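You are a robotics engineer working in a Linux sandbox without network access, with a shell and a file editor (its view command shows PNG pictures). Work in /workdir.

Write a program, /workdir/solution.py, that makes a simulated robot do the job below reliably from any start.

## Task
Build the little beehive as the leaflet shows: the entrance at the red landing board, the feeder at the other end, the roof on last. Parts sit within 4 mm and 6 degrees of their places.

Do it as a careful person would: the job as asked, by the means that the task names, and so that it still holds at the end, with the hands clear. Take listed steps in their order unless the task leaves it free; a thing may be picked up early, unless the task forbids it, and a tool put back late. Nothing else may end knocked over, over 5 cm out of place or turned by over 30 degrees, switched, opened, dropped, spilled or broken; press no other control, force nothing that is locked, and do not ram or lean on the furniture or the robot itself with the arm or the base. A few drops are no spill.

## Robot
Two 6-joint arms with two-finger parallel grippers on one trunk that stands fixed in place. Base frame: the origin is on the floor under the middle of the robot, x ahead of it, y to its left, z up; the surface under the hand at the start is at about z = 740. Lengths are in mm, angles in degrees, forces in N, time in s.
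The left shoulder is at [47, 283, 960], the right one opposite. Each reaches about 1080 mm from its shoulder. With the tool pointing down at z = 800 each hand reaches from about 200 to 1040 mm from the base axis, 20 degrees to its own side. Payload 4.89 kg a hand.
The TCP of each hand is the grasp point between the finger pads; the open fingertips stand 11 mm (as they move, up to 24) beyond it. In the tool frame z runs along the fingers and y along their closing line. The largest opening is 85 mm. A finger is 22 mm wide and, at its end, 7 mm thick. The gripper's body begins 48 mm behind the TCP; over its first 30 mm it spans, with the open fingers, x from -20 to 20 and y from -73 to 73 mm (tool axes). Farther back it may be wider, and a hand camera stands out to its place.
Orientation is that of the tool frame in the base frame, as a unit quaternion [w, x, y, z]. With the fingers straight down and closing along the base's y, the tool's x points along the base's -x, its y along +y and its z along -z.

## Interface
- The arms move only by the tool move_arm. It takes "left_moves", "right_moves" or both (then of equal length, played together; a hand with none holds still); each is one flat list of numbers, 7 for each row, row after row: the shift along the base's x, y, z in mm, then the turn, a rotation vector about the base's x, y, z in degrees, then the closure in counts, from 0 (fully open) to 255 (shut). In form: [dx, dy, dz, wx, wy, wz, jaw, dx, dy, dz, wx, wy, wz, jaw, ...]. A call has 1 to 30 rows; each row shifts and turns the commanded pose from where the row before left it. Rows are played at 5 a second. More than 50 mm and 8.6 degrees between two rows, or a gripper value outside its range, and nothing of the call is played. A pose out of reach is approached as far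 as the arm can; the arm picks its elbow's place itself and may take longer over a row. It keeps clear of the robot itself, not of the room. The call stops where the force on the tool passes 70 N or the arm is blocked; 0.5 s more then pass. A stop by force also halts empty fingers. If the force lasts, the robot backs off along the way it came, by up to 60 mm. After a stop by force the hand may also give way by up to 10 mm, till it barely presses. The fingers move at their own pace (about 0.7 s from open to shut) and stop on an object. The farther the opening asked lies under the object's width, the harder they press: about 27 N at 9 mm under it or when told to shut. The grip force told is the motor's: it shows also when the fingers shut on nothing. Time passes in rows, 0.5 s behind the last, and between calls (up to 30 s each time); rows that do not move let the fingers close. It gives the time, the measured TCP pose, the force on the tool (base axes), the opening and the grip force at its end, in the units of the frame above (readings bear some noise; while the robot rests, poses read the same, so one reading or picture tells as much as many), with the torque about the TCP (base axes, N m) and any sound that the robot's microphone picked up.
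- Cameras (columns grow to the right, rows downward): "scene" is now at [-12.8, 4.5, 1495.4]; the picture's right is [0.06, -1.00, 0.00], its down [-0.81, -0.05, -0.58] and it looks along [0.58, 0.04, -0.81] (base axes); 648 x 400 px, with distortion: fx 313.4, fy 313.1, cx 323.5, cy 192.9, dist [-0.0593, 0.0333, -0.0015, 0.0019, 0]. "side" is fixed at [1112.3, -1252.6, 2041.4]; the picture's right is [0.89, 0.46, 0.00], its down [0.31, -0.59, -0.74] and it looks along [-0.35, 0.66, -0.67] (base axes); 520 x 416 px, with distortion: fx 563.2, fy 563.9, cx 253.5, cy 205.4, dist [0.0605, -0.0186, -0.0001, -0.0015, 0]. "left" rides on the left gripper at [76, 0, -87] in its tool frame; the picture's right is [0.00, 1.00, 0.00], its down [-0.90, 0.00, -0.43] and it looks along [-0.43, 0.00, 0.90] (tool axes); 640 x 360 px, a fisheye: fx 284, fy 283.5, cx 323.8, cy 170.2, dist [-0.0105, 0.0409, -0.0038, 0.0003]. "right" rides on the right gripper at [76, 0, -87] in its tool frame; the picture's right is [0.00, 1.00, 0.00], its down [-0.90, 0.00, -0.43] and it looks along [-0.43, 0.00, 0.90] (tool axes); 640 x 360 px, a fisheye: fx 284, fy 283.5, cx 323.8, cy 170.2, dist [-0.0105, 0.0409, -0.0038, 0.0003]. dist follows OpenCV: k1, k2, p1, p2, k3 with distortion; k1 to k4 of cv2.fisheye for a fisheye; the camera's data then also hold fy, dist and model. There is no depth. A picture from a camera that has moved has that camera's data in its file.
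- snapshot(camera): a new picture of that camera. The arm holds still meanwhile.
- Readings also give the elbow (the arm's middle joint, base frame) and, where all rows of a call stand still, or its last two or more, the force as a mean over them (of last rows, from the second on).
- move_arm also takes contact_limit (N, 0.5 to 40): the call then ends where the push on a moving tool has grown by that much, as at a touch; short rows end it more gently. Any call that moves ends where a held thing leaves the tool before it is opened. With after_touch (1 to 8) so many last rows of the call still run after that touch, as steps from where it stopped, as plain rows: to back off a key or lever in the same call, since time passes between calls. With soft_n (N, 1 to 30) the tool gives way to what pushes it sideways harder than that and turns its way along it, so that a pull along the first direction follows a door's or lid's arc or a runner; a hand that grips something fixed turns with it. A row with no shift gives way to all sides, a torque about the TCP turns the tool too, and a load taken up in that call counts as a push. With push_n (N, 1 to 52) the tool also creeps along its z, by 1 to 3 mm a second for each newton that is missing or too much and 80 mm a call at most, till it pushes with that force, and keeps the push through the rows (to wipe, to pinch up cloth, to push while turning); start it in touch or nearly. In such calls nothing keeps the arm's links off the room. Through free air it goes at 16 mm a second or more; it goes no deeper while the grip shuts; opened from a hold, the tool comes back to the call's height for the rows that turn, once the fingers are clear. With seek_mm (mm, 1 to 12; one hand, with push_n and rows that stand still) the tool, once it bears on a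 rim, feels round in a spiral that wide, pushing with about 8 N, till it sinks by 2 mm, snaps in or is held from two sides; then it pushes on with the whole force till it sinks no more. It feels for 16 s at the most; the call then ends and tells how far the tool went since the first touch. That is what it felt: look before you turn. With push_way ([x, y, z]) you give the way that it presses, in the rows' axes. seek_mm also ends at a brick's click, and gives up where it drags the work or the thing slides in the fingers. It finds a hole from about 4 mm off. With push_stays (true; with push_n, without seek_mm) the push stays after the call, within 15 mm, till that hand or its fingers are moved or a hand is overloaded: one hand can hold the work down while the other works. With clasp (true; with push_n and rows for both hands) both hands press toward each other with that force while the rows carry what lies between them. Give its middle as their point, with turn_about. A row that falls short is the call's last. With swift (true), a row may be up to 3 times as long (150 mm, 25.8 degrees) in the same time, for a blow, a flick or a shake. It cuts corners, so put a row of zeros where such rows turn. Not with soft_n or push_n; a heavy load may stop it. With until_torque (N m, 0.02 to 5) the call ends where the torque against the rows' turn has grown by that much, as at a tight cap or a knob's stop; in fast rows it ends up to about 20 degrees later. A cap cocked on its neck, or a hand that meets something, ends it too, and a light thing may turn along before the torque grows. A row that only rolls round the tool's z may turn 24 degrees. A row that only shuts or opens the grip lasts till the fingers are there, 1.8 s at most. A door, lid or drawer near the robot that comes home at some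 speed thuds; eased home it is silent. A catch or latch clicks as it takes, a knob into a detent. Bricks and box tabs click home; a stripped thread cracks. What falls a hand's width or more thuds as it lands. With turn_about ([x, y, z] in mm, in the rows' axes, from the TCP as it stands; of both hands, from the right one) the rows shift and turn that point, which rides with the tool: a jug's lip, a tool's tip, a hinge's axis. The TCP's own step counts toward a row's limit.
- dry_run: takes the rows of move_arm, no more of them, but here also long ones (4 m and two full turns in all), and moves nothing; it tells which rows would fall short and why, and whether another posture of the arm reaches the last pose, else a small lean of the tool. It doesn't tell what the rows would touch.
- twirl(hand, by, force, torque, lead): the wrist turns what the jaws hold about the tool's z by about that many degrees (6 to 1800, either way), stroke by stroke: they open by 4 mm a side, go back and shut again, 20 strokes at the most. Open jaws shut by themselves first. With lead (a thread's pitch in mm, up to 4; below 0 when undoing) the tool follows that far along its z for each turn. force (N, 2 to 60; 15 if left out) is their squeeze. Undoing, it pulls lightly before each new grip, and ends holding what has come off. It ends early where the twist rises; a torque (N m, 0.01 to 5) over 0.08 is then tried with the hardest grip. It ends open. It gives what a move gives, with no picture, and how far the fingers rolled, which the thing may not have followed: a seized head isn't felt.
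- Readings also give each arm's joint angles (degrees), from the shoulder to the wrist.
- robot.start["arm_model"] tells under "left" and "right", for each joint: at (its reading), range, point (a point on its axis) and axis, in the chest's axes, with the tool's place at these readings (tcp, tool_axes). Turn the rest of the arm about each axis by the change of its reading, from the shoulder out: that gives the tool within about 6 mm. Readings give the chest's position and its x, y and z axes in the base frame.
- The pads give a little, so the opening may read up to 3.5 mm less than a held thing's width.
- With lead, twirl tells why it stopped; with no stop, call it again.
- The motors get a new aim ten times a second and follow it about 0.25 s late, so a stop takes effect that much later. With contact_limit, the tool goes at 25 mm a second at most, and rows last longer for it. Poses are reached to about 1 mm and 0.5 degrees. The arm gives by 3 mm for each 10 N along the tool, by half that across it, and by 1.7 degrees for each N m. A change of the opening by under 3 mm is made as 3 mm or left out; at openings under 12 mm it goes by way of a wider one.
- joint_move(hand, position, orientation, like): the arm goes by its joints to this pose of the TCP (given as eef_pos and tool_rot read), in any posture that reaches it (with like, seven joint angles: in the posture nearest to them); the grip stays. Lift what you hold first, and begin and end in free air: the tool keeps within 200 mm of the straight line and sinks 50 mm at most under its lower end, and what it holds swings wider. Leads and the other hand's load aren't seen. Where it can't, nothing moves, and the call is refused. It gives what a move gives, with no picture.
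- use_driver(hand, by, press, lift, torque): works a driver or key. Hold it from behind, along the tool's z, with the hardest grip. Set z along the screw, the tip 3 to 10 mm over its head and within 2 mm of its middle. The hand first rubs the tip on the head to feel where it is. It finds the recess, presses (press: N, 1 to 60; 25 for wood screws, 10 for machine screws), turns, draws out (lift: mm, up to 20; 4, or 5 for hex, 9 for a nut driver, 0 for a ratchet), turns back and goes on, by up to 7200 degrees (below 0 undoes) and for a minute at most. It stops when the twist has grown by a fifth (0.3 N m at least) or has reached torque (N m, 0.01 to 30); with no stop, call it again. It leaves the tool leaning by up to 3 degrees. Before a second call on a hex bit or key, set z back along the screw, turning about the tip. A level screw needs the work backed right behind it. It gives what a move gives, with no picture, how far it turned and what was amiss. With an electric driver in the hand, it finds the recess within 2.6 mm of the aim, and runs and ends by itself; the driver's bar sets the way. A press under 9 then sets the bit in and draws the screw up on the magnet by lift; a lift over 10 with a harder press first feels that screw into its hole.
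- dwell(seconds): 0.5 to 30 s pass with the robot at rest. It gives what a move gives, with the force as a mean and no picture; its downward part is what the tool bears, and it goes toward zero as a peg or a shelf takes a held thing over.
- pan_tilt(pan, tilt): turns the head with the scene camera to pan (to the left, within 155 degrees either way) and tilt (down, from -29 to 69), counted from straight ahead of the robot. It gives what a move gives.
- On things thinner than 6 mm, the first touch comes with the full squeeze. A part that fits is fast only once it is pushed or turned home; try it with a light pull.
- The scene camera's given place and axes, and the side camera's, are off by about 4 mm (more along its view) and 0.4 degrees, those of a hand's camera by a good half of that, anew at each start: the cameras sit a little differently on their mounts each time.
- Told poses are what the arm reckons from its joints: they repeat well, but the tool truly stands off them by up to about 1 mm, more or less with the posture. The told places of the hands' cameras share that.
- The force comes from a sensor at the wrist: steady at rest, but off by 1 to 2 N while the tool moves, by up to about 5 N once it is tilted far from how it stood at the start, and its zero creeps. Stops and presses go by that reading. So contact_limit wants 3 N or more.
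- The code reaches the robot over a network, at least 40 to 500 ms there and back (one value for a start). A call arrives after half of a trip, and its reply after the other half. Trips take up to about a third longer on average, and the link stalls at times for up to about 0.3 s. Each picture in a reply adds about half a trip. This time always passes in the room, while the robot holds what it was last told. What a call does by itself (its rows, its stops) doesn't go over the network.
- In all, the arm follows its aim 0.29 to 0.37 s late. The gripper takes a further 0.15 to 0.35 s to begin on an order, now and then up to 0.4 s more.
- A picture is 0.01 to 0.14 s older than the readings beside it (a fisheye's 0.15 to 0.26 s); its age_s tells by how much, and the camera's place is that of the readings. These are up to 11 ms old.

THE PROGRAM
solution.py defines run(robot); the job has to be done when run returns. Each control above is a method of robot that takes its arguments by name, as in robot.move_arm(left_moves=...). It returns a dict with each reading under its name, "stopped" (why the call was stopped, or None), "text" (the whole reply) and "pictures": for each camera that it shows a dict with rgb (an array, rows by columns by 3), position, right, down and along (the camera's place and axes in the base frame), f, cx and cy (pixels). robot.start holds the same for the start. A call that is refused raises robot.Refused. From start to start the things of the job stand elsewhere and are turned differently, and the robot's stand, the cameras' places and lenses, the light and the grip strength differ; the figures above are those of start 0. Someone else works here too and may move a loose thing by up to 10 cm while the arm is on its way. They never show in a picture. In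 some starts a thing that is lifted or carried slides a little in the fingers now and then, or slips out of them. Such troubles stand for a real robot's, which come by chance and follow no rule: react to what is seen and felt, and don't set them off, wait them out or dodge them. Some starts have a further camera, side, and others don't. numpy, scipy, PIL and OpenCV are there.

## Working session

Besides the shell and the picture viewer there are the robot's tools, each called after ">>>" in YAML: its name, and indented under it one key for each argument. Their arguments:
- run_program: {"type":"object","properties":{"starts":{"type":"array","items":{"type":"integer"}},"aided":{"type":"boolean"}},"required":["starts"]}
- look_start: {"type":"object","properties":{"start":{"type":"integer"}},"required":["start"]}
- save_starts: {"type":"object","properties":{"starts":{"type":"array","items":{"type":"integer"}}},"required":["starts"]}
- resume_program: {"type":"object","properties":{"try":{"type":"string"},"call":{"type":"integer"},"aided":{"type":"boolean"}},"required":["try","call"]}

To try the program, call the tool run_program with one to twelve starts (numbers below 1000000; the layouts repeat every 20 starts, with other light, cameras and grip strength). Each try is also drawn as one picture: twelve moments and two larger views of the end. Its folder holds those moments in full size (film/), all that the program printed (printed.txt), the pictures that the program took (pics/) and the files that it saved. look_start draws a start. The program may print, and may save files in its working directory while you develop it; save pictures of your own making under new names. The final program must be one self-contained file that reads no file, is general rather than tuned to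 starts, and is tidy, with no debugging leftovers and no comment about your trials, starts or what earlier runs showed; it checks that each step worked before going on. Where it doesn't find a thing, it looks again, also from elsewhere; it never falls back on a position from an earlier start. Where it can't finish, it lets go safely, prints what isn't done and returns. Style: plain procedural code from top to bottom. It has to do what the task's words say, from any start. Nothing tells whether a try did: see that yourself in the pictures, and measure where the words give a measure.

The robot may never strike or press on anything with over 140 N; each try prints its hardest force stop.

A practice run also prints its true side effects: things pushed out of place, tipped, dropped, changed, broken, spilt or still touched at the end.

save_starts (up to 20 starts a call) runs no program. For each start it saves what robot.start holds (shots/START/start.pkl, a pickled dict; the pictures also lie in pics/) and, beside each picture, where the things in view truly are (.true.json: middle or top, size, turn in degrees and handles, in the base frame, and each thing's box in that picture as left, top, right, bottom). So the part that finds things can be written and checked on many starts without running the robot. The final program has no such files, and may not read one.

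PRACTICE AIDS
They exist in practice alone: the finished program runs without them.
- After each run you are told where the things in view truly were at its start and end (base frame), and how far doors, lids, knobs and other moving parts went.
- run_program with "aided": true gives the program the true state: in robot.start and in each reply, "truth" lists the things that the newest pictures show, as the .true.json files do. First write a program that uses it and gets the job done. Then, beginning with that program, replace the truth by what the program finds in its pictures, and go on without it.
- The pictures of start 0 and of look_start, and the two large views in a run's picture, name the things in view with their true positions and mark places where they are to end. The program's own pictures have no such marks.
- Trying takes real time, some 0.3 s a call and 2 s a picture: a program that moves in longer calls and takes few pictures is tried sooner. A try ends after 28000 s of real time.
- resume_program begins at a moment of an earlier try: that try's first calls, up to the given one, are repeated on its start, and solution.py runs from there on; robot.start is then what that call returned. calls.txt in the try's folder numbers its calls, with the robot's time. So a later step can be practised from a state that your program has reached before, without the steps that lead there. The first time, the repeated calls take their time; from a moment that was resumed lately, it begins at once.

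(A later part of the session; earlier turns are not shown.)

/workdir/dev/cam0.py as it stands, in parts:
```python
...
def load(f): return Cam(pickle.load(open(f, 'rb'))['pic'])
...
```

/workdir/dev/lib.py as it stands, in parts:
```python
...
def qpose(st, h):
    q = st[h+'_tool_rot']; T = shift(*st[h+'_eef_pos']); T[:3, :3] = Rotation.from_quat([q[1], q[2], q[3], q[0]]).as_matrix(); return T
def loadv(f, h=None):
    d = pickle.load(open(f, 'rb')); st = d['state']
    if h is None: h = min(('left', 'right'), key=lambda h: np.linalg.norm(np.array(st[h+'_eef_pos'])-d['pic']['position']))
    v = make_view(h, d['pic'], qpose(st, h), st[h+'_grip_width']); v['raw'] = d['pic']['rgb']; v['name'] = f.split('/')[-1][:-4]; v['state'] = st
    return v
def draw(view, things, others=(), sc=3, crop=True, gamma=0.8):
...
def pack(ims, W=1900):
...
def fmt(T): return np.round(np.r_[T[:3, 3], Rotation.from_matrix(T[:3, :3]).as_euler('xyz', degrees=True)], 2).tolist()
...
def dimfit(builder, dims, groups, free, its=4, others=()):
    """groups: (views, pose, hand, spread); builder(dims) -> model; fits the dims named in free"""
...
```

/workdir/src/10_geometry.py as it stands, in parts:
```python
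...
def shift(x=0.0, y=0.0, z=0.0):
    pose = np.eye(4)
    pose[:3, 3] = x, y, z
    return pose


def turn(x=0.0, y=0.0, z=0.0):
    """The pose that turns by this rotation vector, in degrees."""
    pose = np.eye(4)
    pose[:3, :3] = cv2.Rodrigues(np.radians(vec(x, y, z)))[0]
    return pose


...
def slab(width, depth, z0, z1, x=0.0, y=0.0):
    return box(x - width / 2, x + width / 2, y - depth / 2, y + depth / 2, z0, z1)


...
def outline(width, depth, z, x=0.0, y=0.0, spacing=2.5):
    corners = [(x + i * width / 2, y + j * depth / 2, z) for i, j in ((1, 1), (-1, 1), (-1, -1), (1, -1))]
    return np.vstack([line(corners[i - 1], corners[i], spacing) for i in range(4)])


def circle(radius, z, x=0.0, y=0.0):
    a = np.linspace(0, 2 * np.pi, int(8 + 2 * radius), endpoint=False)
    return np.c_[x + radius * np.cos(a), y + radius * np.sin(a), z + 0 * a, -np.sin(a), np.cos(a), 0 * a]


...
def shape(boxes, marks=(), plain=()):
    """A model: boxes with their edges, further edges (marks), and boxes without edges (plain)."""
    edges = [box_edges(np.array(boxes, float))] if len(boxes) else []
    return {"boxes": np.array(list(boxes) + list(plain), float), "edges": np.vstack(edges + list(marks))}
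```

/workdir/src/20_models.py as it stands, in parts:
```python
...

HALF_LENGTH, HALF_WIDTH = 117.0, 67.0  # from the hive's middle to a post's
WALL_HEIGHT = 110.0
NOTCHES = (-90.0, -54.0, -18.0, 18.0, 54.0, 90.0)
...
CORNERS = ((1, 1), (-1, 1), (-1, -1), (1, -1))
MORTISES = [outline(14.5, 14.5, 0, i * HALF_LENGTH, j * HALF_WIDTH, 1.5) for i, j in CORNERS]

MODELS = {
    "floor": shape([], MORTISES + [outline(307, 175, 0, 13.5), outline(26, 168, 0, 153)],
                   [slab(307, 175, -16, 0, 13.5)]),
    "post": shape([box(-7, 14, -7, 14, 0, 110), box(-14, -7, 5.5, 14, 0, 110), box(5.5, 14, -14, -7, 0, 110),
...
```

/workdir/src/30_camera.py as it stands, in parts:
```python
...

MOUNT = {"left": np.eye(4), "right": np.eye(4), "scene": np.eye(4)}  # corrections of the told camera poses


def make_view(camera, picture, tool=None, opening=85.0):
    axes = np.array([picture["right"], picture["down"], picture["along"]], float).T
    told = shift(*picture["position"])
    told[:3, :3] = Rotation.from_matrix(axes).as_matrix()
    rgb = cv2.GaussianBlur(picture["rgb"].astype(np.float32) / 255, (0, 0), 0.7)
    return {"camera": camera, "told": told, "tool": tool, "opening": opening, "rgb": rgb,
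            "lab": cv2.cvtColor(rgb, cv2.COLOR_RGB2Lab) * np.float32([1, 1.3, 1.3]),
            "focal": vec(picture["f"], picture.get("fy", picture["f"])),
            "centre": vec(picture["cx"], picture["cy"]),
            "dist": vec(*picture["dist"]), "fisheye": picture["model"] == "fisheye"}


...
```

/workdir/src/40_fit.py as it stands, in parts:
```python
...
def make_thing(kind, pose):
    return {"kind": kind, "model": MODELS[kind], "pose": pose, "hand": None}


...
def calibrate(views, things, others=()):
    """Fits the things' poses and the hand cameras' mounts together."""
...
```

>>> run_program:
  starts: [16]
  aided: true

```text
start 16: the program ran to its end; ended at 240 s after 127 calls; force stops 0; side effects: none; picture: runs/006_start16/film.png
truly, at the start (base frame, mm): grooved post middle [370.0, 130.0, 810.0], turned -90.0 degrees; grooved post middle [370.0, 72.0, 810.0], turned -90.0 degrees; grooved post middle [370.0, 14.0, 810.0], turned -90.0 degrees; grooved post middle [370.0, -44.0, 810.0], turned -90.0 degrees; notched side wall middle [652.0, 318.0, 803.0], turned -90.0 degrees; notched side wall middle [610.0, 318.0, 803.0], turned -90.0 degrees; plain end wall middle [568.0, 388.0, 803.0], turned -90.0 degrees; entrance wall middle [563.0, 248.0, 803.0], turned -90.0 degrees; entrance slide middle [370.0, -86.0, 781.0], turned 0.0 degrees; syrup feeder middle [602.0, -225.0, 799.0], turned -90.0 degrees; comb frame middle [602.0, -261.0, 800.0], turned -90.0 degrees; comb frame middle [602.0, -297.0, 800.0], turned -90.0 degrees; comb frame middle [602.0, -333.0, 800.0], turned -90.0 degrees; comb frame middle [602.0, -369.0, 800.0], turned -90.0 degrees; comb frame middle [602.0, -405.0, 800.0], turned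 -90.0 degrees; crown board middle [403.0, -330.0, 752.0], turned -94.0 degrees
truly, at the end (base frame, mm): grooved post middle [370.0, 130.0, 810.0], turned -90.0 degrees; grooved post middle [370.0, 72.0, 810.0], turned -90.0 degrees; grooved post middle [370.0, 14.0, 810.0], turned -90.0 degrees; grooved post middle [370.0, -44.0, 810.0], turned -90.0 degrees; notched side wall middle [652.0, 318.0, 803.0], turned -90.0 degrees; notched side wall middle [610.0, 318.0, 803.0], turned -90.0 degrees; plain end wall middle [568.0, 388.0, 803.0], turned -90.0 degrees; entrance wall middle [563.0, 248.0, 803.0], turned -90.0 degrees; entrance slide middle [370.0, -86.0, 781.0], turned 0.0 degrees; syrup feeder middle [602.0, -225.0, 799.0], turned -90.0 degrees; comb frame middle [602.0, -261.0, 800.0], turned -90.0 degrees; comb frame middle [602.0, -297.0, 800.0], turned -90.0 degrees; comb frame middle [602.0, -333.0, 800.0], turned -90.0 degrees; comb frame middle [602.0, -369.0, 800.0], turned -90.0 degrees; comb frame middle [602.0, -405.0, 800.0], turned -90.0 degrees; crown board middle [403.0, -330.0, 752.0], turned -94.0 degrees
1.] [425.3, 0.2, 951.4] [35.0, 12.6, 0.0, 105.0, 117.6, 90.0, 35.0]
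calleft2 [487.   0. 934.] [486.5, -0.6, 934.4] [27.8, 26.3, 0.0, 85.9, 94.5, 80.8, 26.3]
calleft3 [ 535. -125.  931.] [535.0, -124.3, 931.0] [38.2, 34.8, 0.0, 75.5, 110.2, 89.9, 128.1]
calleft4 [ 535. -182.  872.] [534.7, -179.0, 873.2] [46.7, 56.3, 0.0, 44.2, 82.3, 106.6, 139.5]
calleft5 [535. -46. 966.] [533.9, -46.5, 967.2] [26.3, 20.4, 0.0, 97.0, 126.5, 72.0, 117.7]
calleft6 [623. -88. 931.] [623.9, -88.8, 930.4] [32.0, 39.8, 0.0, 67.3, 107.3, 90.2, 166.9]
calleft7 [ 422. -113.  900.] [422.7, -112.6, 900.1] [43.8, 26.8, 0.0, 93.3, 120.0, 90.0, 88.8]
calleft8 [422. 113. 900.] [422.2, 112.8, 899.7] [24.0, 6.2, 0.0, 121.7, 128.1, 90.2, -21.2]
calleft9 [535. 125. 931.] [535.3, 124.8, 930.8] [17.9, 14.3, 0.0, 106.1, 120.4, 89.9, -72.0]
calleft10 [535. 187. 862.] [534.7, 187.2, 862.1] [-0.3, 14.9, 0.0, 122.4, 136.9, 65.2, -90.5]
calleft11 [535.  76. 867.] [535.6, 76.0, 867.6] [22.7, 22.5, 0.0, 106.0, 128.9, 90.2, -67.3]
calleft12 [658.  22. 931.] [657.0, 22.7, 931.8] [22.9, 34.2, 0.0, 76.2, 110.0, 90.2, -146.9]
calleft13 [535. 233. 924.] [535.0, 232.0, 923.3] [6.5, 8.8, 0.0, 114.5, 123.5, 90.3, -83.9]
calright0 [410.   0. 931.] [410.4, 0.5, 930.4] [36.1, 12.8, 0.0, 108.3, 121.3, 90.2, 36.2]
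calright1 [426.   0. 951.] [425.3, -0.0, 951.8] [35.0, 12.6, 0.0, 104.8, 117.2, 89.9, 35.1]
calright2 [487.   0. 934.] [486.2, 0.1, 934.7] [27.8, 26.3, 0.0, 85.9, 94.4, 80.9, 26.3]
calright3 [535. 125. 931.] [535.1, 124.7, 931.2] [38.2, 34.9, 0.0, 75.3, 110.0, 89.8, 128.0]
calright4 [535. 182. 872.] [535.7, 179.3, 874.1] [46.6, 56.1, 0.0, 44.3, 82.5, 106.3, 139.2]
calright5 [535.  46. 966.] [535.1, 46.1, 967.1] [26.2, 20.4, 0.0, 97.0, 126.6, 72.2, 117.8]
calright6 [623.  88. 931.] [623.0, 87.1, 930.3] [31.8, 39.6, 0.0, 67.5, 107.2, 89.8, 166.9]
calright7 [422. 113. 900.] [422.7, 112.5, 900.6] [43.8, 26.8, 0.0, 93.3, 119.9, 90.0, 88.6]
calright8 [ 422. -113.  900.] [422.5, -112.1, 900.8] [23.8, 6.2, 0.0, 121.4, 127.5, 89.7, -20.9]
calright9 [ 535. -125.  931.] [535.6, -125.5, 930.7] [17.8, 14.4, 0.0, 106.1, 120.3, 89.7, -72.5]
calright10 [ 535. -187.  862.] [534.6, -187.0, 861.3] [-0.4, 14.9, 0.0, 122.8, 137.7, 65.0, -90.1]
calright11 [535. -76. 867.] [535.1, -76.4, 867.8] [22.6, 22.6, 0.0, 105.6, 128.0, 89.9, -67.5]
calright12 [658. -22. 931.] [658.1, -20.9, 930.1] [23.0, 34.4, 0.0, 76.2, 110.4, 90.1, -147.3]
calright13 [ 535. -233.  924.] [534.6, -232.0, 923.6] [6.5, 8.6, 0.0, 114.7, 123.6, 90.2, -83.1]
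```

```bash
cd /workdir; head -40 runs/006_start16/printed.txt
```

```text
3.5 [519.7, 0.7, 999.6] [0.001, 0.0, 1.0, 0.002] [0.3, 0.0, 0.0]
   4.6 [520.0, 0.7, 1000.6] [0.0, 0.0, 1.0, 0.0] [0.3, -0.3, -0.1]
   5.7 [520.0, 0.8, 1000.6] [0.0, 0.0, 1.0, 0.0] [0.4, -0.3, -0.2]
   6.7 [520.0, 0.8, 1000.6] [0.0, 0.0, 1.0, 0.0] [0.3, -0.2, -0.2]
   7.9 [520.0, 0.8, 1000.6] [0.0, 0.0, 1.0, 0.0] [0.2, -0.2, -0.5]
   9.0 [520.0, 0.8, 1000.6] [0.0, 0.0, 1.0, 0.0] [0.1, -0.3, -0.3]
   10.1 [520.0, 0.8, 1000.6] [0.0, 0.0, 1.0, 0.0] [0.3, -0.4, -0.2]
[4.4470e+02 7.0000e-01 1.0878e+03]
[4.4470e+02 7.0000e-01 1.0877e+03]
12.9 [519.9, 100.2, 999.3] [0.0, 0.0, 1.0, -0.001] [0.2, -0.4, 0.1]
   14.0 [519.9, 99.9, 999.2] [0.0, 0.0, 1.0, 0.0] [0.1, -0.5, 0.2]
   15.0 [519.9, 99.9, 999.2] [0.0, 0.0, 1.0, 0.0] [0.2, -0.4, -0.2]
   16.1 [519.9, 99.9, 999.2] [0.0, 0.0, 1.0, 0.0] [0.2, -0.5, 0.0]
   17.2 [519.9, 99.9, 999.2] [0.0, 0.0, 1.0, 0.0] [0.2, -0.6, -0.1]
   18.2 [519.9, 99.9, 999.2] [0.0, 0.0, 1.0, 0.0] [0.3, -0.5, 0.2]
   19.3 [519.9, 99.9, 999.2] [0.0, 0.0, 1.0, 0.0] [0.0, -0.3, 0.0]
[ 444.8   99.8 1086.4]
[ 444.8   99.8 1086.4]
20.6 [520.3, 99.7, 950.0] [0.0, 0.0, 1.0, 0.0] [0.0, -0.2, -0.1]
   21.6 [520.3, 99.8, 950.1] [0.0, 0.0, 1.0, 0.0] [-0.1, -0.2, 0.0]
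   22.7 [520.3, 99.8, 950.1] [0.0, 0.0, 1.0, 0.0] [-0.2, -0.2, 0.0]
   23.8 [520.3, 99.8, 950.1] [0.0, 0.0, 1.0, 0.0] [0.0, 0.0, -0.1]
   24.8 [520.3, 99.8, 950.1] [0.0, 0.0, 1.0, 0.0] [0.0, -0.2, -0.3]
   25.9 [520.3, 99.8, 950.1] [0.0, 0.0, 1.0, 0.0] [0.1, -0.4, -0.1]
   27.0 [520.3, 99.8, 950.1] [0.0, 0.0, 1.0, 0.0] [-0.1, -0.3, -0.1]
[ 445.3   99.8 1037.4]
[ 445.3   99.8 1037.4]
28.0 [520.3, 99.8, 950.1] [0.0, 0.0, 1.0, 0.0] [-0.1, -0.3, -0.1]
   29.1 [520.3, 99.8, 950.1] [0.0, 0.0, 1.0, 0.0] [-0.2, -0.1, -0.2]
   30.1 [520.3, 99.8, 950.1] [0.0, 0.0, 1.0, 0.0] [-0.2, -0.2, -0.3]
   31.2 [520.3, 99.8, 950.1] [0.0, 0.0, 1.0, 0.0] [-0.1, -0.2, -0.2]
   32.3 [520.3, 99.8, 950.1] [0.0, 0.0, 1.0, 0.0] [0.1, -0.2, -0.2]
   33.3 [520.3, 99.8, 950.1] [0.0, 0.0, 1.0, 0.0] [-0.1, -0.3, -0.2]
   34.4 [520.3, 99.8, 950.1] [0.0, 0.0, 1.0, 0.0] [-0.1, -0.3, -0.2]
[ 445.3   99.8 1037.4]
[ 445.3   99.8 1037.4]
calleft0 [410.   0. 931.] [410.5, 0.6, 931.5] [35.9, 12.7, 0.0, 108.2, 120.9, 90.0, 35.9]
calleft1 [426.   0. 951.] [425.3, 0.2, 951.4] [35.0, 12.6, 0.0, 105.0, 117.6, 90.0, 35.0]
calleft2 [487.   0. 934.] [486.5, -0.6, 934.4] [27.8, 26.3, 0.0, 85.9, 94.5, 80.8, 26.3]
calleft3 [ 535. -125.  931.] [535.0, -124.3, 931.0] [38.2, 34.8, 0.0, 75.5, 110.2, 89.9, 128.1]
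```

```bash
cd /workdir; cat > dev/t1.py <<'EOF'
exec(open('/workdir/dev/lib.py').read())
R='runs/006_start16/'
V=[loadv(R+f'cal{h}{i}.pkl') for h in('left','right') for i in range(14)]
for v in V[:14]: print(fmt(inv(v['tool'])@v['told']))
def b(d):
    M=[outline(d['m'],d['m'],0,i*d['L'],j*d['W'],1.5) for i,j in CORNERS]
    return shape([],M+[outline(d['x1']-d['x0'],d['w'],0,(d['x1']+d['x0'])/2),outline(d['r1']-d['r0'],d['rw'],0,(d['r1']+d['r0'])/2)],[slab(307,175,-16,0,13.5)])
D=dict(m=14.5,L=117.5,W=66.5,x0=-137.5,x1=167.5,w=173,r0=139.5,r1=165.5,rw=169)
fl=make_thing('floor',shift(535,10,760)@turn(z=-90)); fl['model']=b(D)
posts=[make_thing('post',shift(370,y,756)@turn(z=-90)) for y in (130,72,14,-44)]
for k in range(3):
    s=calibrate(V,[fl],posts); print(fmt(fl['pose']),fmt(MOUNT['left']),fmt(MOUNT['right']))
    fl,=dimfit(b,D,[(V,fl['pose'],None,(2,2,2,.01,.01,1))],list(D),others=posts)
print(s)
pickle.dump(MOUNT,open('dev/mount16.pkl','wb'))
for v in V:
    t=dict(fl); sc=fit(t,[v],(2,2,2,.01,.01,.5),posts); print(v['name'],round(sc,2),np.array(fmt(t['pose']))-fmt(fl['pose']))
EOF
python3 dev/t1.py
```

```text
[75.0, -0.2, -87.2, -25.54, -0.01, 90.06]
[75.1, -0.1, -87.3, -25.54, -0.02, 90.07]
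[75.2, -0.12, -87.43, -25.61, 0.03, 89.99]
[75.5, -0.45, -87.2, -25.47, -0.03, 90.11]
[75.69, -0.63, -87.29, -25.49, -0.07, 90.11]
[75.99, -1.0, -86.92, -25.44, 0.03, 90.06]
[76.01, -0.56, -86.89, -25.51, 0.02, 90.08]
[75.31, -0.45, -87.26, -25.5, 0.01, 90.17]
[75.12, 0.15, -87.46, -25.49, 0.04, 90.04]
[75.77, 0.79, -87.21, -25.49, 0.02, 90.13]
[75.57, 0.78, -87.2, -25.45, 0.07, 90.03]
[75.6, 0.94, -87.4, -25.52, 0.07, 90.11]
[76.55, 0.39, -87.17, -25.48, -0.05, 90.1]
[75.7, 0.51, -87.07, -25.55, 0.1, 90.07]
[534.79, 10.01, 764.06, 0.08, 0.03, -90.08] [1.18, 1.3, 5.68, -0.02, 0.18, 0.09] [0.6, 3.13, 2.3, -0.18, 0.05, -0.08]
{'m': '14.47+-0.03', 'L': '117.43+-0.02', 'W': '66.99+-0.02', 'x0': '-137.47+-0.04', 'x1': '166.64+-0.04', 'w': '173.87+-0.04', 'r0': '139.25+-0.04', 'r1': '165.66+-0.04', 'rw': '170.32+-0.07'}
  pose [534.99, 9.95, 763.98, 0.07, 0.0, -90.12]
[534.89, 9.91, 764.04, -0.0, 0.02, -90.14] [1.23, 1.64, 5.06, 0.05, 0.17, 0.12] [0.95, 3.34, 1.66, -0.13, 0.0, -0.03]
{'m': '14.49+-0.03', 'L': '117.56+-0.02', 'W': '66.99+-0.02', 'x0': '-137.62+-0.04', 'x1': '166.85+-0.04', 'w': '174.01+-0.04', 'r0': '139.40+-0.04', 'r1': '165.84+-0.04', 'rw': '170.62+-0.07'}
  pose [535.04, 9.97, 764.09, 0.0, -0.0, -90.15]
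[534.89, 9.93, 764.05, 0.01, 0.01, -90.12] [1.15, 1.5, 4.84, 0.03, 0.18, 0.1] [0.95, 3.17, 1.48, -0.15, 0.0, -0.03]
{'m': '14.50+-0.03', 'L': '117.66+-0.02', 'W': '67.06+-0.02', 'x0': '-137.74+-0.04', 'x1': '166.99+-0.04', 'w': '174.18+-0.04', 'r0': '139.52+-0.04', 'r1': '165.98+-0.04', 'rw': '170.75+-0.07'}
  pose [535.03, 9.98, 764.09, 0.01, -0.0, -90.14]
[[ 0.08 -0.66  0.06  0.01  0.    0.  ]
 [ 0.04 -0.56  0.05  0.01  0.    0.  ]
 [-0.05 -0.77  0.1   0.02 -0.   -0.  ]
 [ 0.89 -0.04 -0.04  0.    0.02 -0.  ]
 [ 0.93 -0.15 -0.27  0.    0.02  0.  ]
 [ 0.94  0.37  0.09 -0.01  0.02  0.  ]
 [ 0.51  0.61 -0.05 -0.02  0.02 -0.  ]
 [ 0.7  -0.36  0.16  0.01  0.01 -0.  ]
 [-0.53 -0.13  0.11  0.   -0.01  0.  ]
 [-0.86  0.44  0.01 -0.01 -0.02  0.  ]
 [-0.74  0.22 -0.09  0.   -0.02 -0.  ]
 [-1.19 -0.04 -0.18  0.   -0.02 -0.  ]
 [-0.23  0.69  0.19 -0.02 -0.01  0.  ]
 [-0.47  0.41 -0.06 -0.01 -0.01  0.  ]
 [ 0.12  0.43  0.15 -0.02  0.   -0.  ]
 [ 0.16  0.53  0.24 -0.01  0.    0.  ]
 [ 0.13  0.28  0.1  -0.01  0.   -0.  ]
 [ 0.99 -0.1  -0.24  0.    0.03 -0.  ]
 [ 0.89  0.25  0.04 -0.    0.02 -0.  ]
 [ 0.79 -0.21 -0.1   0.01  0.02 -0.  ]
 [ 0.56 -0.64 -0.17  0.01  0.01  0.  ]
 [ 0.39  0.37  0.04 -0.01  0.01 -0.  ]
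 [-0.28  0.54 -0.02 -0.01 -0.01  0.  ]
 [-0.92 -0.23  0.03  0.01 -0.02  0.  ]
 [-0.98 -0.21  0.13  0.01 -0.02 -0.  ]
 [-1.26  0.07 -0.22 -0.   -0.02  0.  ]
 [-0.1  -0.98  0.04  0.02 -0.   -0.  ]
 [-0.49 -0.04 -0.    0.   -0.01  0.  ]]
calleft0 0.63 [ 0.89 -0.12  0.04  0.    0.    0.06]
calleft1 0.64 [ 0.71 -0.05  0.02  0.    0.    0.06]
calleft2 0.7 [ 0.94  0.06 -0.14  0.    0.    0.02]
calleft3 0.69 [ 1.08  0.21 -0.4   0.    0.    0.02]
calleft4 0.6 [ 1.01  0.7  -0.38  0.    0.    0.05]
calleft5 0.72 [ 1.06 -0.45 -0.23  0.    0.    0.1 ]
calleft6 0.67 [ 0.83  0.08 -0.56  0.    0.   -0.04]
calleft7 0.62 [ 0.83 -0.19  0.2   0.    0.    0.2 ]
calleft8 0.65 [ 0.54  0.36  0.01  0.    0.   -0.02]
calleft9 0.73 [ 0.98  0.28 -0.49  0.    0.    0.05]
calleft10 0.57 [ 0.89 -0.16 -0.32  0.    0.    0.  ]
calleft11 0.73 [ 1.27 -0.31 -0.42  0.    0.    0.03]
calleft12 0.72 [ 0.81 -0.18 -0.18  0.    0.    0.04]
calleft13 0.66 [ 0.51  0.3  -0.33  0.    0.   -0.02]
calright0 0.65 [-0.78 -0.2  -0.14  0.    0.   -0.04]
calright1 0.69 [-0.86 -0.21 -0.11  0.    0.    0.03]
calright2 0.71 [-0.56 -0.23 -0.04  0.    0.   -0.06]
calright3 0.75 [-1.46 -0.52 -0.6   0.    0.   -0.01]
calright4 0.58 [-1.45 -0.21 -0.5   0.    0.   -0.03]
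calright5 0.77 [-1.17 -0.43 -0.47  0.    0.    0.03]
calright6 0.75 [-1.45 -0.26 -0.28  0.    0.    0.05]
calright7 0.65 [-0.88 -0.23 -0.19  0.    0.   -0.04]
calright8 0.65 [-0.91 -0.06 -0.38  0.    0.    0.08]
calright9 0.71 [-1.45  0.35 -0.05  0.    0.    0.01]
calright10 0.59 [-1.42  0.21  0.21  0.    0.    0.03]
calright11 0.69 [-1.77  0.14 -0.79  0.    0.    0.05]
calright12 0.76 [-1.59  0.13  0.14  0.    0.   -0.08]
calright13 0.72 [-0.91  0.65 -0.84  0.    0.   -0.04]
```

```bash
cd /workdir; cat > dev/t2.py <<'EOF'
exec(open('/workdir/dev/lib.py').read())
for R,names in (('runs/006_start16/',[f'cal{{h}}{i}' for i in range(14)]),):
  for h in ('left','right'):
    V=[loadv(R+n.format(h=h)+'.pkl') for n in names]
    A=np.vstack([np.c_[v['tool'][:3,:3],np.eye(3)] for v in V]); y=np.concatenate([v['told'][:3,3]-v['tool'][:3,3] for v in V])
    x=np.linalg.lstsq(A,y,rcond=None)[0]; print(h,x); print(np.c_[[v['tool'][:3,3] for v in V],(y-A@np.r_[x[:3],0,0,0]).reshape(-1,3)])
for s in range(20):
    st=pickle.load(open(f'shots/{s}/start.pkl','rb'))
    print(s,[fmt(inv(qpose(st,h))@make_view(h,st['pictures'][h])['told']) for h in ('left','right')])
EOF
python3 dev/t2.py
```

```text
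left [ 75.72  -0.01 -86.87   0.7   -0.08   0.33]
[[ 410.5     0.6   931.5     0.72   -0.19    0.33]
 [ 425.3     0.2   951.4     0.62   -0.09    0.43]
 [ 486.5    -0.6   934.4     0.67   -0.11    0.34]
 [ 535.   -124.3   931.      0.45    0.22    0.33]
 [ 534.7  -179.    873.2     0.63   -0.14    0.39]
 [ 533.9   -46.5   967.2     0.99   -0.24    0.14]
 [ 623.9   -88.8   930.4     0.6     0.18    0.02]
 [ 422.7  -112.6   900.1     0.6    -0.03    0.38]
 [ 422.2   112.8   899.7     0.53   -0.31    0.59]
 [ 535.3   124.8   930.8     0.8     0.06    0.33]
 [ 534.7   187.2   862.1     0.79    0.      0.35]
 [ 535.6    76.    867.6     0.94   -0.12    0.53]
 [ 657.     22.7   931.8     0.89   -0.24    0.29]
 [ 535.    232.    923.3     0.51   -0.02    0.2 ]]
right [ 75.65  -0.05 -86.98  -0.73  -0.25  -0.11]
[[ 410.4     0.5   930.4    -0.53   -0.2     0.18]
 [ 425.3    -0.    951.8    -0.7    -0.4     0.02]
 [ 486.2     0.1   934.7    -0.53   -0.43   -0.13]
 [ 535.1   124.7   931.2    -0.81   -0.13   -0.49]
 [ 535.7   179.3   874.1    -0.95   -0.17   -0.32]
 [ 535.1    46.1   967.1    -0.75   -0.18   -0.23]
 [ 623.     87.1   930.3    -0.59   -0.19    0.06]
 [ 422.7   112.5   900.6    -0.75   -0.1    -0.4 ]
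 [ 422.5  -112.1   900.8    -0.73   -0.33   -0.2 ]
 [ 535.6  -125.5   930.7    -0.93   -0.21   -0.16]
 [ 534.6  -187.    861.3    -0.73   -0.08    0.15]
 [ 535.1   -76.4   867.8    -0.9    -0.45   -0.28]
 [ 658.1   -20.9   930.1    -0.76   -0.5     0.3 ]
 [ 534.6  -232.    923.6    -0.6    -0.18   -0.08]]
0 [[75.43, 0.75, -87.25, -25.4, -0.04, 90.05], [76.0, -0.5, -86.8, -25.47, -0.01, 90.06]]
1 [[75.1, 0.0, -87.2, -25.51, -0.01, 90.02], [76.3, -0.4, -87.2, -25.51, 0.03, 90.05]]
2 [[74.8, 0.3, -87.3, -25.53, 0.01, 89.95], [76.22, -0.75, -87.05, -25.49, 0.0, 89.88]]
3 [[75.03, 0.4, -87.25, -25.35, -0.05, 89.97], [76.53, -0.63, -86.65, -25.33, 0.05, 89.92]]
4 [[76.0, -0.9, -87.3, -25.5, 0.01, 90.01], [75.8, 0.8, -86.7, -25.52, 0.04, 90.03]]
5 [[76.2, 0.8, -87.0, -25.43, -0.02, 90.1], [74.8, -0.47, -86.6, -25.43, -0.02, 90.09]]
6 [[76.2, -0.8, -87.5, -25.54, -0.04, 89.99], [75.68, 0.85, -86.65, -25.58, -0.01, 89.94]]
7 [[75.02, -0.5, -87.25, -25.6, -0.0, 89.96], [76.6, 0.2, -86.8, -25.58, -0.01, 90.03]]
8 [[75.2, -0.5, -87.2, -25.44, -0.02, 89.99], [76.3, 0.3, -87.0, -25.5, -0.0, 89.94]]
9 [[75.77, -0.95, -87.25, -25.58, -0.0, 89.95], [76.1, 0.6, -86.8, -25.5, 0.03, 90.0]]
10 [[75.8, -0.4, -87.1, -25.48, -0.04, 89.95], [75.6, 0.3, -87.0, -25.46, 0.02, 89.94]]
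11 [[76.33, -0.13, -87.45, -25.52, -0.0, 90.09], [75.2, 1.07, -87.0, -25.55, -0.01, 90.08]]
12 [[76.4, 0.5, -87.3, -25.56, -0.07, 90.01], [75.0, 0.0, -87.0, -25.6, -0.07, 89.99]]
13 [[76.5, 0.32, -87.5, -25.58, -0.01, 90.0], [74.8, 0.0, -86.8, -25.54, 0.02, 90.06]]
14 [[76.0, 0.62, -87.1, -25.54, -0.08, 89.88], [74.8, -0.47, -86.9, -25.49, 0.01, 89.89]]
15 [[76.3, 0.07, -87.3, -25.49, 0.02, 89.99], [75.03, 0.02, -86.75, -25.46, 0.0, 89.9]]
16 [[75.1, -0.3, -87.0, -25.55, -0.01, 90.1], [76.17, -0.03, -86.65, -25.54, -0.04, 90.08]]
17 [[76.0, -0.9, -87.0, -25.56, -0.03, 90.1], [76.03, 0.73, -86.85, -25.49, 0.02, 90.05]]
18 [[76.3, 0.0, -87.4, -25.49, 0.04, 90.01], [75.1, 0.2, -87.2, -25.47, 0.06, 90.01]]
19 [[76.5, 0.8, -87.3, -25.41, -0.08, 90.0], [75.1, -0.23, -86.6, -25.4, -0.06, 89.95]]
```

```bash
cd /workdir; cat > dev/t1.py <<'EOF'
exec(open('/workdir/dev/lib.py').read())
R='runs/006_start16/'
def b(d):
    M=[outline(d['m'],d['m'],0,i*d['L'],j*d['W'],1.5) for i,j in CORNERS]
    return shape([],M+[outline(d['x1']-d['x0'],d['w'],0,(d['x1']+d['x0'])/2),outline(d['r1']-d['r0'],d['rw'],0,(d['r1']+d['r0'])/2)],[slab(307,175,-16,0,13.5)])
NOM=shift(75.7,0,-87)@turn(z=90)@turn(x=-25.5)
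posts=[make_thing('post',shift(370,y,756)@turn(z=-90)) for y in (130,72,14,-44)]
for mode in (0,1):
    V=[loadv(R+f'cal{h}{i}.pkl') for h in('left','right') for i in range(14)]
    for v in V:
        T=v['tool'].copy()
        if mode: T[:3,:3]=(v['told']@inv(NOM))[:3,:3]
        v['told']=T@NOM
    MOUNT['left']=np.eye(4);MOUNT['right']=np.eye(4)
    D=dict(m=14.5,L=118,W=67,x0=-138,x1=167.5,w=174,r0=140,r1=166,rw=170.5)
    fl=make_thing('floor',shift(535,10,763)@turn(z=-90)); fl['model']=b(D)
    for k in range(3):
        s=calibrate(V,[fl],posts); 
        fl,=dimfit(b,D,[(V,fl['pose'],None,(2,2,2,.01,.01,1))],list(D),others=posts)
    print(fmt(fl['pose']),fmt(MOUNT['left']),fmt(MOUNT['right']))
    E=[]
    for v in V:
        t=dict(fl); sc=fit(t,[v],(2,2,2,.01,.01,.5),posts); E.append(np.array(fmt(t['pose']))-fmt(fl['pose']))
    E=np.array(E); print(E[:14].mean(0),E[:14].std(0),E[14:].mean(0),E[14:].std(0))
print(np.c_[E[:14],E[14:]])
EOF
python3 dev/t1.py
```

```text
{'m': '14.58+-0.03', 'L': '117.90+-0.02', 'W': '67.02+-0.02', 'x0': '-138.03+-0.04', 'x1': '167.38+-0.04', 'w': '174.16+-0.03', 'r0': '139.81+-0.04', 'r1': '166.31+-0.04', 'rw': '168.80+-0.07'}
  pose [534.69, 10.08, 764.0, 0.01, -0.0, -90.07]
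{'m': '14.58+-0.03', 'L': '117.89+-0.02', 'W': '67.01+-0.02', 'x0': '-138.02+-0.04', 'x1': '167.36+-0.04', 'w': '174.16+-0.03', 'r0': '139.80+-0.04', 'r1': '166.29+-0.04', 'rw': '168.75+-0.07'}
  pose [534.69, 10.08, 764.04, 0.0, -0.01, -90.07]
{'m': '14.58+-0.03', 'L': '117.88+-0.02', 'W': '67.01+-0.02', 'x0': '-138.01+-0.04', 'x1': '167.36+-0.04', 'w': '174.14+-0.03', 'r0': '139.79+-0.04', 'r1': '166.29+-0.04', 'rw': '168.75+-0.07'}
  pose [534.69, 10.08, 764.03, 0.0, -0.01, -90.07]
[534.69, 10.08, 764.03, 0.0, -0.01, -90.07] [1.43, 1.41, 4.15, 0.02, 0.1, 0.13] [0.79, 2.77, 1.01, -0.15, -0.02, -0.05]
[ 0.32  0.06  0.08  0.    0.   -0.  ] [0.26 0.24 0.21 0.   0.   0.08] [-0.34 -0.09  0.02  0.    0.    0.  ] [0.16 0.23 0.22 0.   0.   0.03]
{'m': '14.58+-0.03', 'L': '117.91+-0.02', 'W': '67.01+-0.02', 'x0': '-138.01+-0.04', 'x1': '167.40+-0.04', 'w': '174.16+-0.03', 'r0': '139.83+-0.04', 'r1': '166.33+-0.04', 'rw': '168.73+-0.07'}
  pose [534.8, 10.14, 763.93, 0.05, 0.01, -90.09]
{'m': '14.58+-0.03', 'L': '117.90+-0.02', 'W': '67.01+-0.02', 'x0': '-138.00+-0.04', 'x1': '167.38+-0.04', 'w': '174.16+-0.03', 'r0': '139.83+-0.04', 'r1': '166.32+-0.04', 'rw': '168.70+-0.07'}
  pose [534.8, 10.13, 763.97, 0.04, 0.0, -90.1]
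{'m': '14.57+-0.03', 'L': '117.90+-0.02', 'W': '67.00+-0.02', 'x0': '-137.99+-0.04', 'x1': '167.38+-0.04', 'w': '174.15+-0.03', 'r0': '139.82+-0.04', 'r1': '166.31+-0.04', 'rw': '168.69+-0.07'}
  pose [534.81, 10.13, 763.97, 0.04, 0.0, -90.1]
[534.81, 10.13, 763.97, 0.04, 0.0, -90.1] [1.28, 1.28, 4.26, -0.0, 0.15, 0.08] [0.68, 2.72, 1.07, -0.17, 0.02, -0.08]
[0.33 0.01 0.07 0.   0.   0.01] [0.18 0.2  0.19 0.   0.   0.05] [-0.38 -0.03  0.03  0.    0.    0.01] [0.11 0.17 0.18 0.   0.   0.03]
[[ 0.27 -0.02  0.15  0.    0.    0.02 -0.35 -0.2  -0.29  0.    0.    0.02]
 [ 0.19 -0.03 -0.05  0.    0.    0.04 -0.45 -0.04 -0.13  0.    0.    0.02]
 [ 0.26 -0.06  0.03  0.    0.   -0.01 -0.3   0.2   0.27  0.    0.    0.  ]
 [ 0.71 -0.09  0.04  0.    0.   -0.02 -0.53 -0.19  0.05  0.    0.   -0.01]
 [ 0.41  0.28 -0.05  0.    0.   -0.02 -0.43  0.13 -0.25  0.    0.   -0.03]
 [ 0.29 -0.01  0.49  0.    0.    0.03 -0.21 -0.19  0.15  0.    0.    0.04]
 [ 0.57 -0.2   0.15  0.    0.   -0.05 -0.46 -0.19 -0.13  0.    0.    0.02]
 [ 0.17 -0.07  0.42  0.    0.    0.15 -0.36 -0.13  0.2   0.    0.   -0.01]
 [ 0.1   0.48  0.02  0.    0.   -0.02 -0.26  0.   -0.02  0.    0.    0.09]
 [ 0.46  0.1  -0.13  0.    0.    0.   -0.33  0.02  0.2   0.    0.    0.03]
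 [ 0.2  -0.09 -0.08  0.    0.   -0.01 -0.49 -0.31  0.22  0.    0.01  0.  ]
 [ 0.57 -0.22 -0.26  0.    0.    0.   -0.59  0.14 -0.05  0.    0.    0.05]
 [ 0.28 -0.21  0.05  0.    0.    0.   -0.38  0.22  0.05  0.    0.   -0.02]
 [ 0.13  0.24  0.16  0.    0.   -0.02 -0.19  0.14  0.22  0.    0.   -0.04]]
```

```bash
cd /workdir; python3 - <<'EOF'
import re
s=open('src/30_camera.py').read()
s=s.replace('''def make_view(camera, picture, tool=None, opening=85.0):
    axes = np.array([picture["right"], picture["down"], picture["along"]], float).T
    told = shift(*picture["position"])
    told[:3, :3] = Rotation.from_matrix(axes).as_matrix()
''','''def make_view(camera, picture, tcp=None, opening=85.0):
    """A picture made ready for measuring. A hand camera is placed by its tool, whose position is tcp."""
    axes = np.array([picture["right"], picture["down"], picture["along"]], float).T
    told, tool = shift(*picture["position"]), None
    told[:3, :3] = Rotation.from_matrix(axes).as_matrix()
    if tcp is not None:
        tool = told @ inv(CAMERA_ON_TOOL)
        tool[:3, 3] = tcp
        told = tool @ CAMERA_ON_TOOL
''').replace('''MOUNT = {''','''CAMERA_ON_TOOL = shift(75.7, 0, -87) @ turn(z=90) @ turn(x=-25.5)
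MOUNT = {''')
open('src/30_camera.py','w').write(s)
s=open('dev/lib.py').read()
s=s.replace("make_view(h, d['pic'], qpose(st, h), st[h+'_grip_width'])","make_view(h, d['pic'], st[h+'_eef_pos'], st[h+'_grip_width'])")
open('dev/lib.py','w').write(s)
s=open('src/20_models.py').read()
s=s.replace("117.0, 67.0","118.0, 67.0").replace("outline(14.5, 14.5,","outline(14.6, 14.6,").replace("outline(307, 175, 0, 13.5), outline(26, 168, 0, 153)","outline(305.5, 174, 0, 14.75), outline(26.5, 169, 0, 153.1)").replace("slab(307, 175, -16, 0, 13.5)","slab(305.5, 174, -24, 0, 14.75)")
open('src/20_models.py','w').write(s)
EOF
cat > dev/t3.py <<'EOF'
exec(open('/workdir/dev/lib.py').read())
V=[loadv('runs/006_start16/'+f'cal{h}{i}.pkl') for h in('left','right') for i in range(14)]
fl=make_thing('floor',shift(535,10,763)@turn(z=-90))
posts=[make_thing('post',shift(370,y,756)@turn(z=-90)) for y in (130,72,14,-44)]
calibrate(V,[fl],posts);calibrate(V,[fl],posts); print(fmt(fl['pose']),fmt(MOUNT['left']),fmt(MOUNT['right']))
pickle.dump(MOUNT,open('dev/mount16.pkl','wb'))
R='runs/005_start16/'
L=lambda *n:[loadv(R+k+'.pkl') for k in n]
ims=[]
def post(d):
    g,b,H=d['g']/2,-d['b'],d['H']
    return shape([box(b,14,b,14,0,H),box(-14,b,g,14,0,H),box(g,14,-14,b,0,H),box(-14,-g,-14,-g,0,H)],[circle(d['r'],H+d['dh'])],[slab(7,7,H,H+d['dh']-1)])
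D=dict(g=11,b=7,H=110,dh=11,r=3)
Vp=L('post0','post1','post2')+V[:2]+V[7:9]+V[14:16]
T=dimfit(post,D,[(Vp,p['pose'],None,(1,1,.01,.2,.2,1)) for p in posts[:3]],list(D))
ims+=[draw(v,T,sc=4) for v in Vp[:3]]
def side(d):
    n,H=d['n']/2,d['H']; e=[-d['L']/2]+[c*d['p']/36+s*n for c in NOTCHES for s in(-1,1)]+[d['L']/2]
    return shape([slab(d['L'],d['t'],0,H-d['d'])]+[box(e[i],e[i+1],-d['t']/2,d['t']/2,H-d['d'],H) for i in range(0,14,2)])
D=dict(n=18,H=110,L=219,p=36,t=10,d=9)
Vw=L('wall0','wall1','wall2')
ends=[make_thing('plain wall',shift(568,388,748)@turn(z=-90)),make_thing('entrance wall',shift(568,248,748)@turn(z=-90))]
T=dimfit(side,D,[(Vw,shift(x,318,748)@turn(z=-90),None,(1,1,.01,.2,.2,1)) for x in (610,652)],list(D),others=ends)
for e in ends: print(fit(e,Vw,(1,1,1,.3,.3,1),T+ends),fmt(e['pose']))
ims+=[draw(v,T+ends,sc=2.5) for v in Vw[:2]]
cv2.imwrite('v/a.png',pack(ims))
EOF
python3 dev/t3.py
```

```text
[534.8, 10.13, 763.97, 0.04, 0.02, -90.08] [1.25, 1.21, 4.26, -0.01, 0.15, 0.08] [0.66, 2.68, 1.06, -0.17, 0.02, -0.08]
{'g': '11.00+-0.04', 'b': '7.95+-0.03', 'H': '111.84+-0.03', 'dh': '7.24+-0.06', 'r': '4.03+-0.02'}
  pose [369.98, 130.16, 756.0, -0.14, -0.08, -89.5]
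  pose [370.14, 72.02, 756.01, 0.0, -0.05, -89.85]
  pose [370.04, 14.32, 756.0, 0.05, 0.06, -90.62]
{'n': '17.51+-0.06', 'H': '109.05+-0.05', 'L': '217.58+-0.12', 'p': '36.05+-0.02', 't': '10.23+-0.03', 'd': '9.55+-0.12'}
  pose [610.65, 318.31, 748.0, 0.4, -0.01, -90.13]
  pose [652.73, 318.28, 748.0, 0.41, 0.05, -90.11]
0.46151875960734734 [568.05, 388.2, 746.38, -0.04, 0.05, -90.06]
0.49624508393211225 [568.37, 248.5, 748.61, 0.24, -0.03, -90.21]
```

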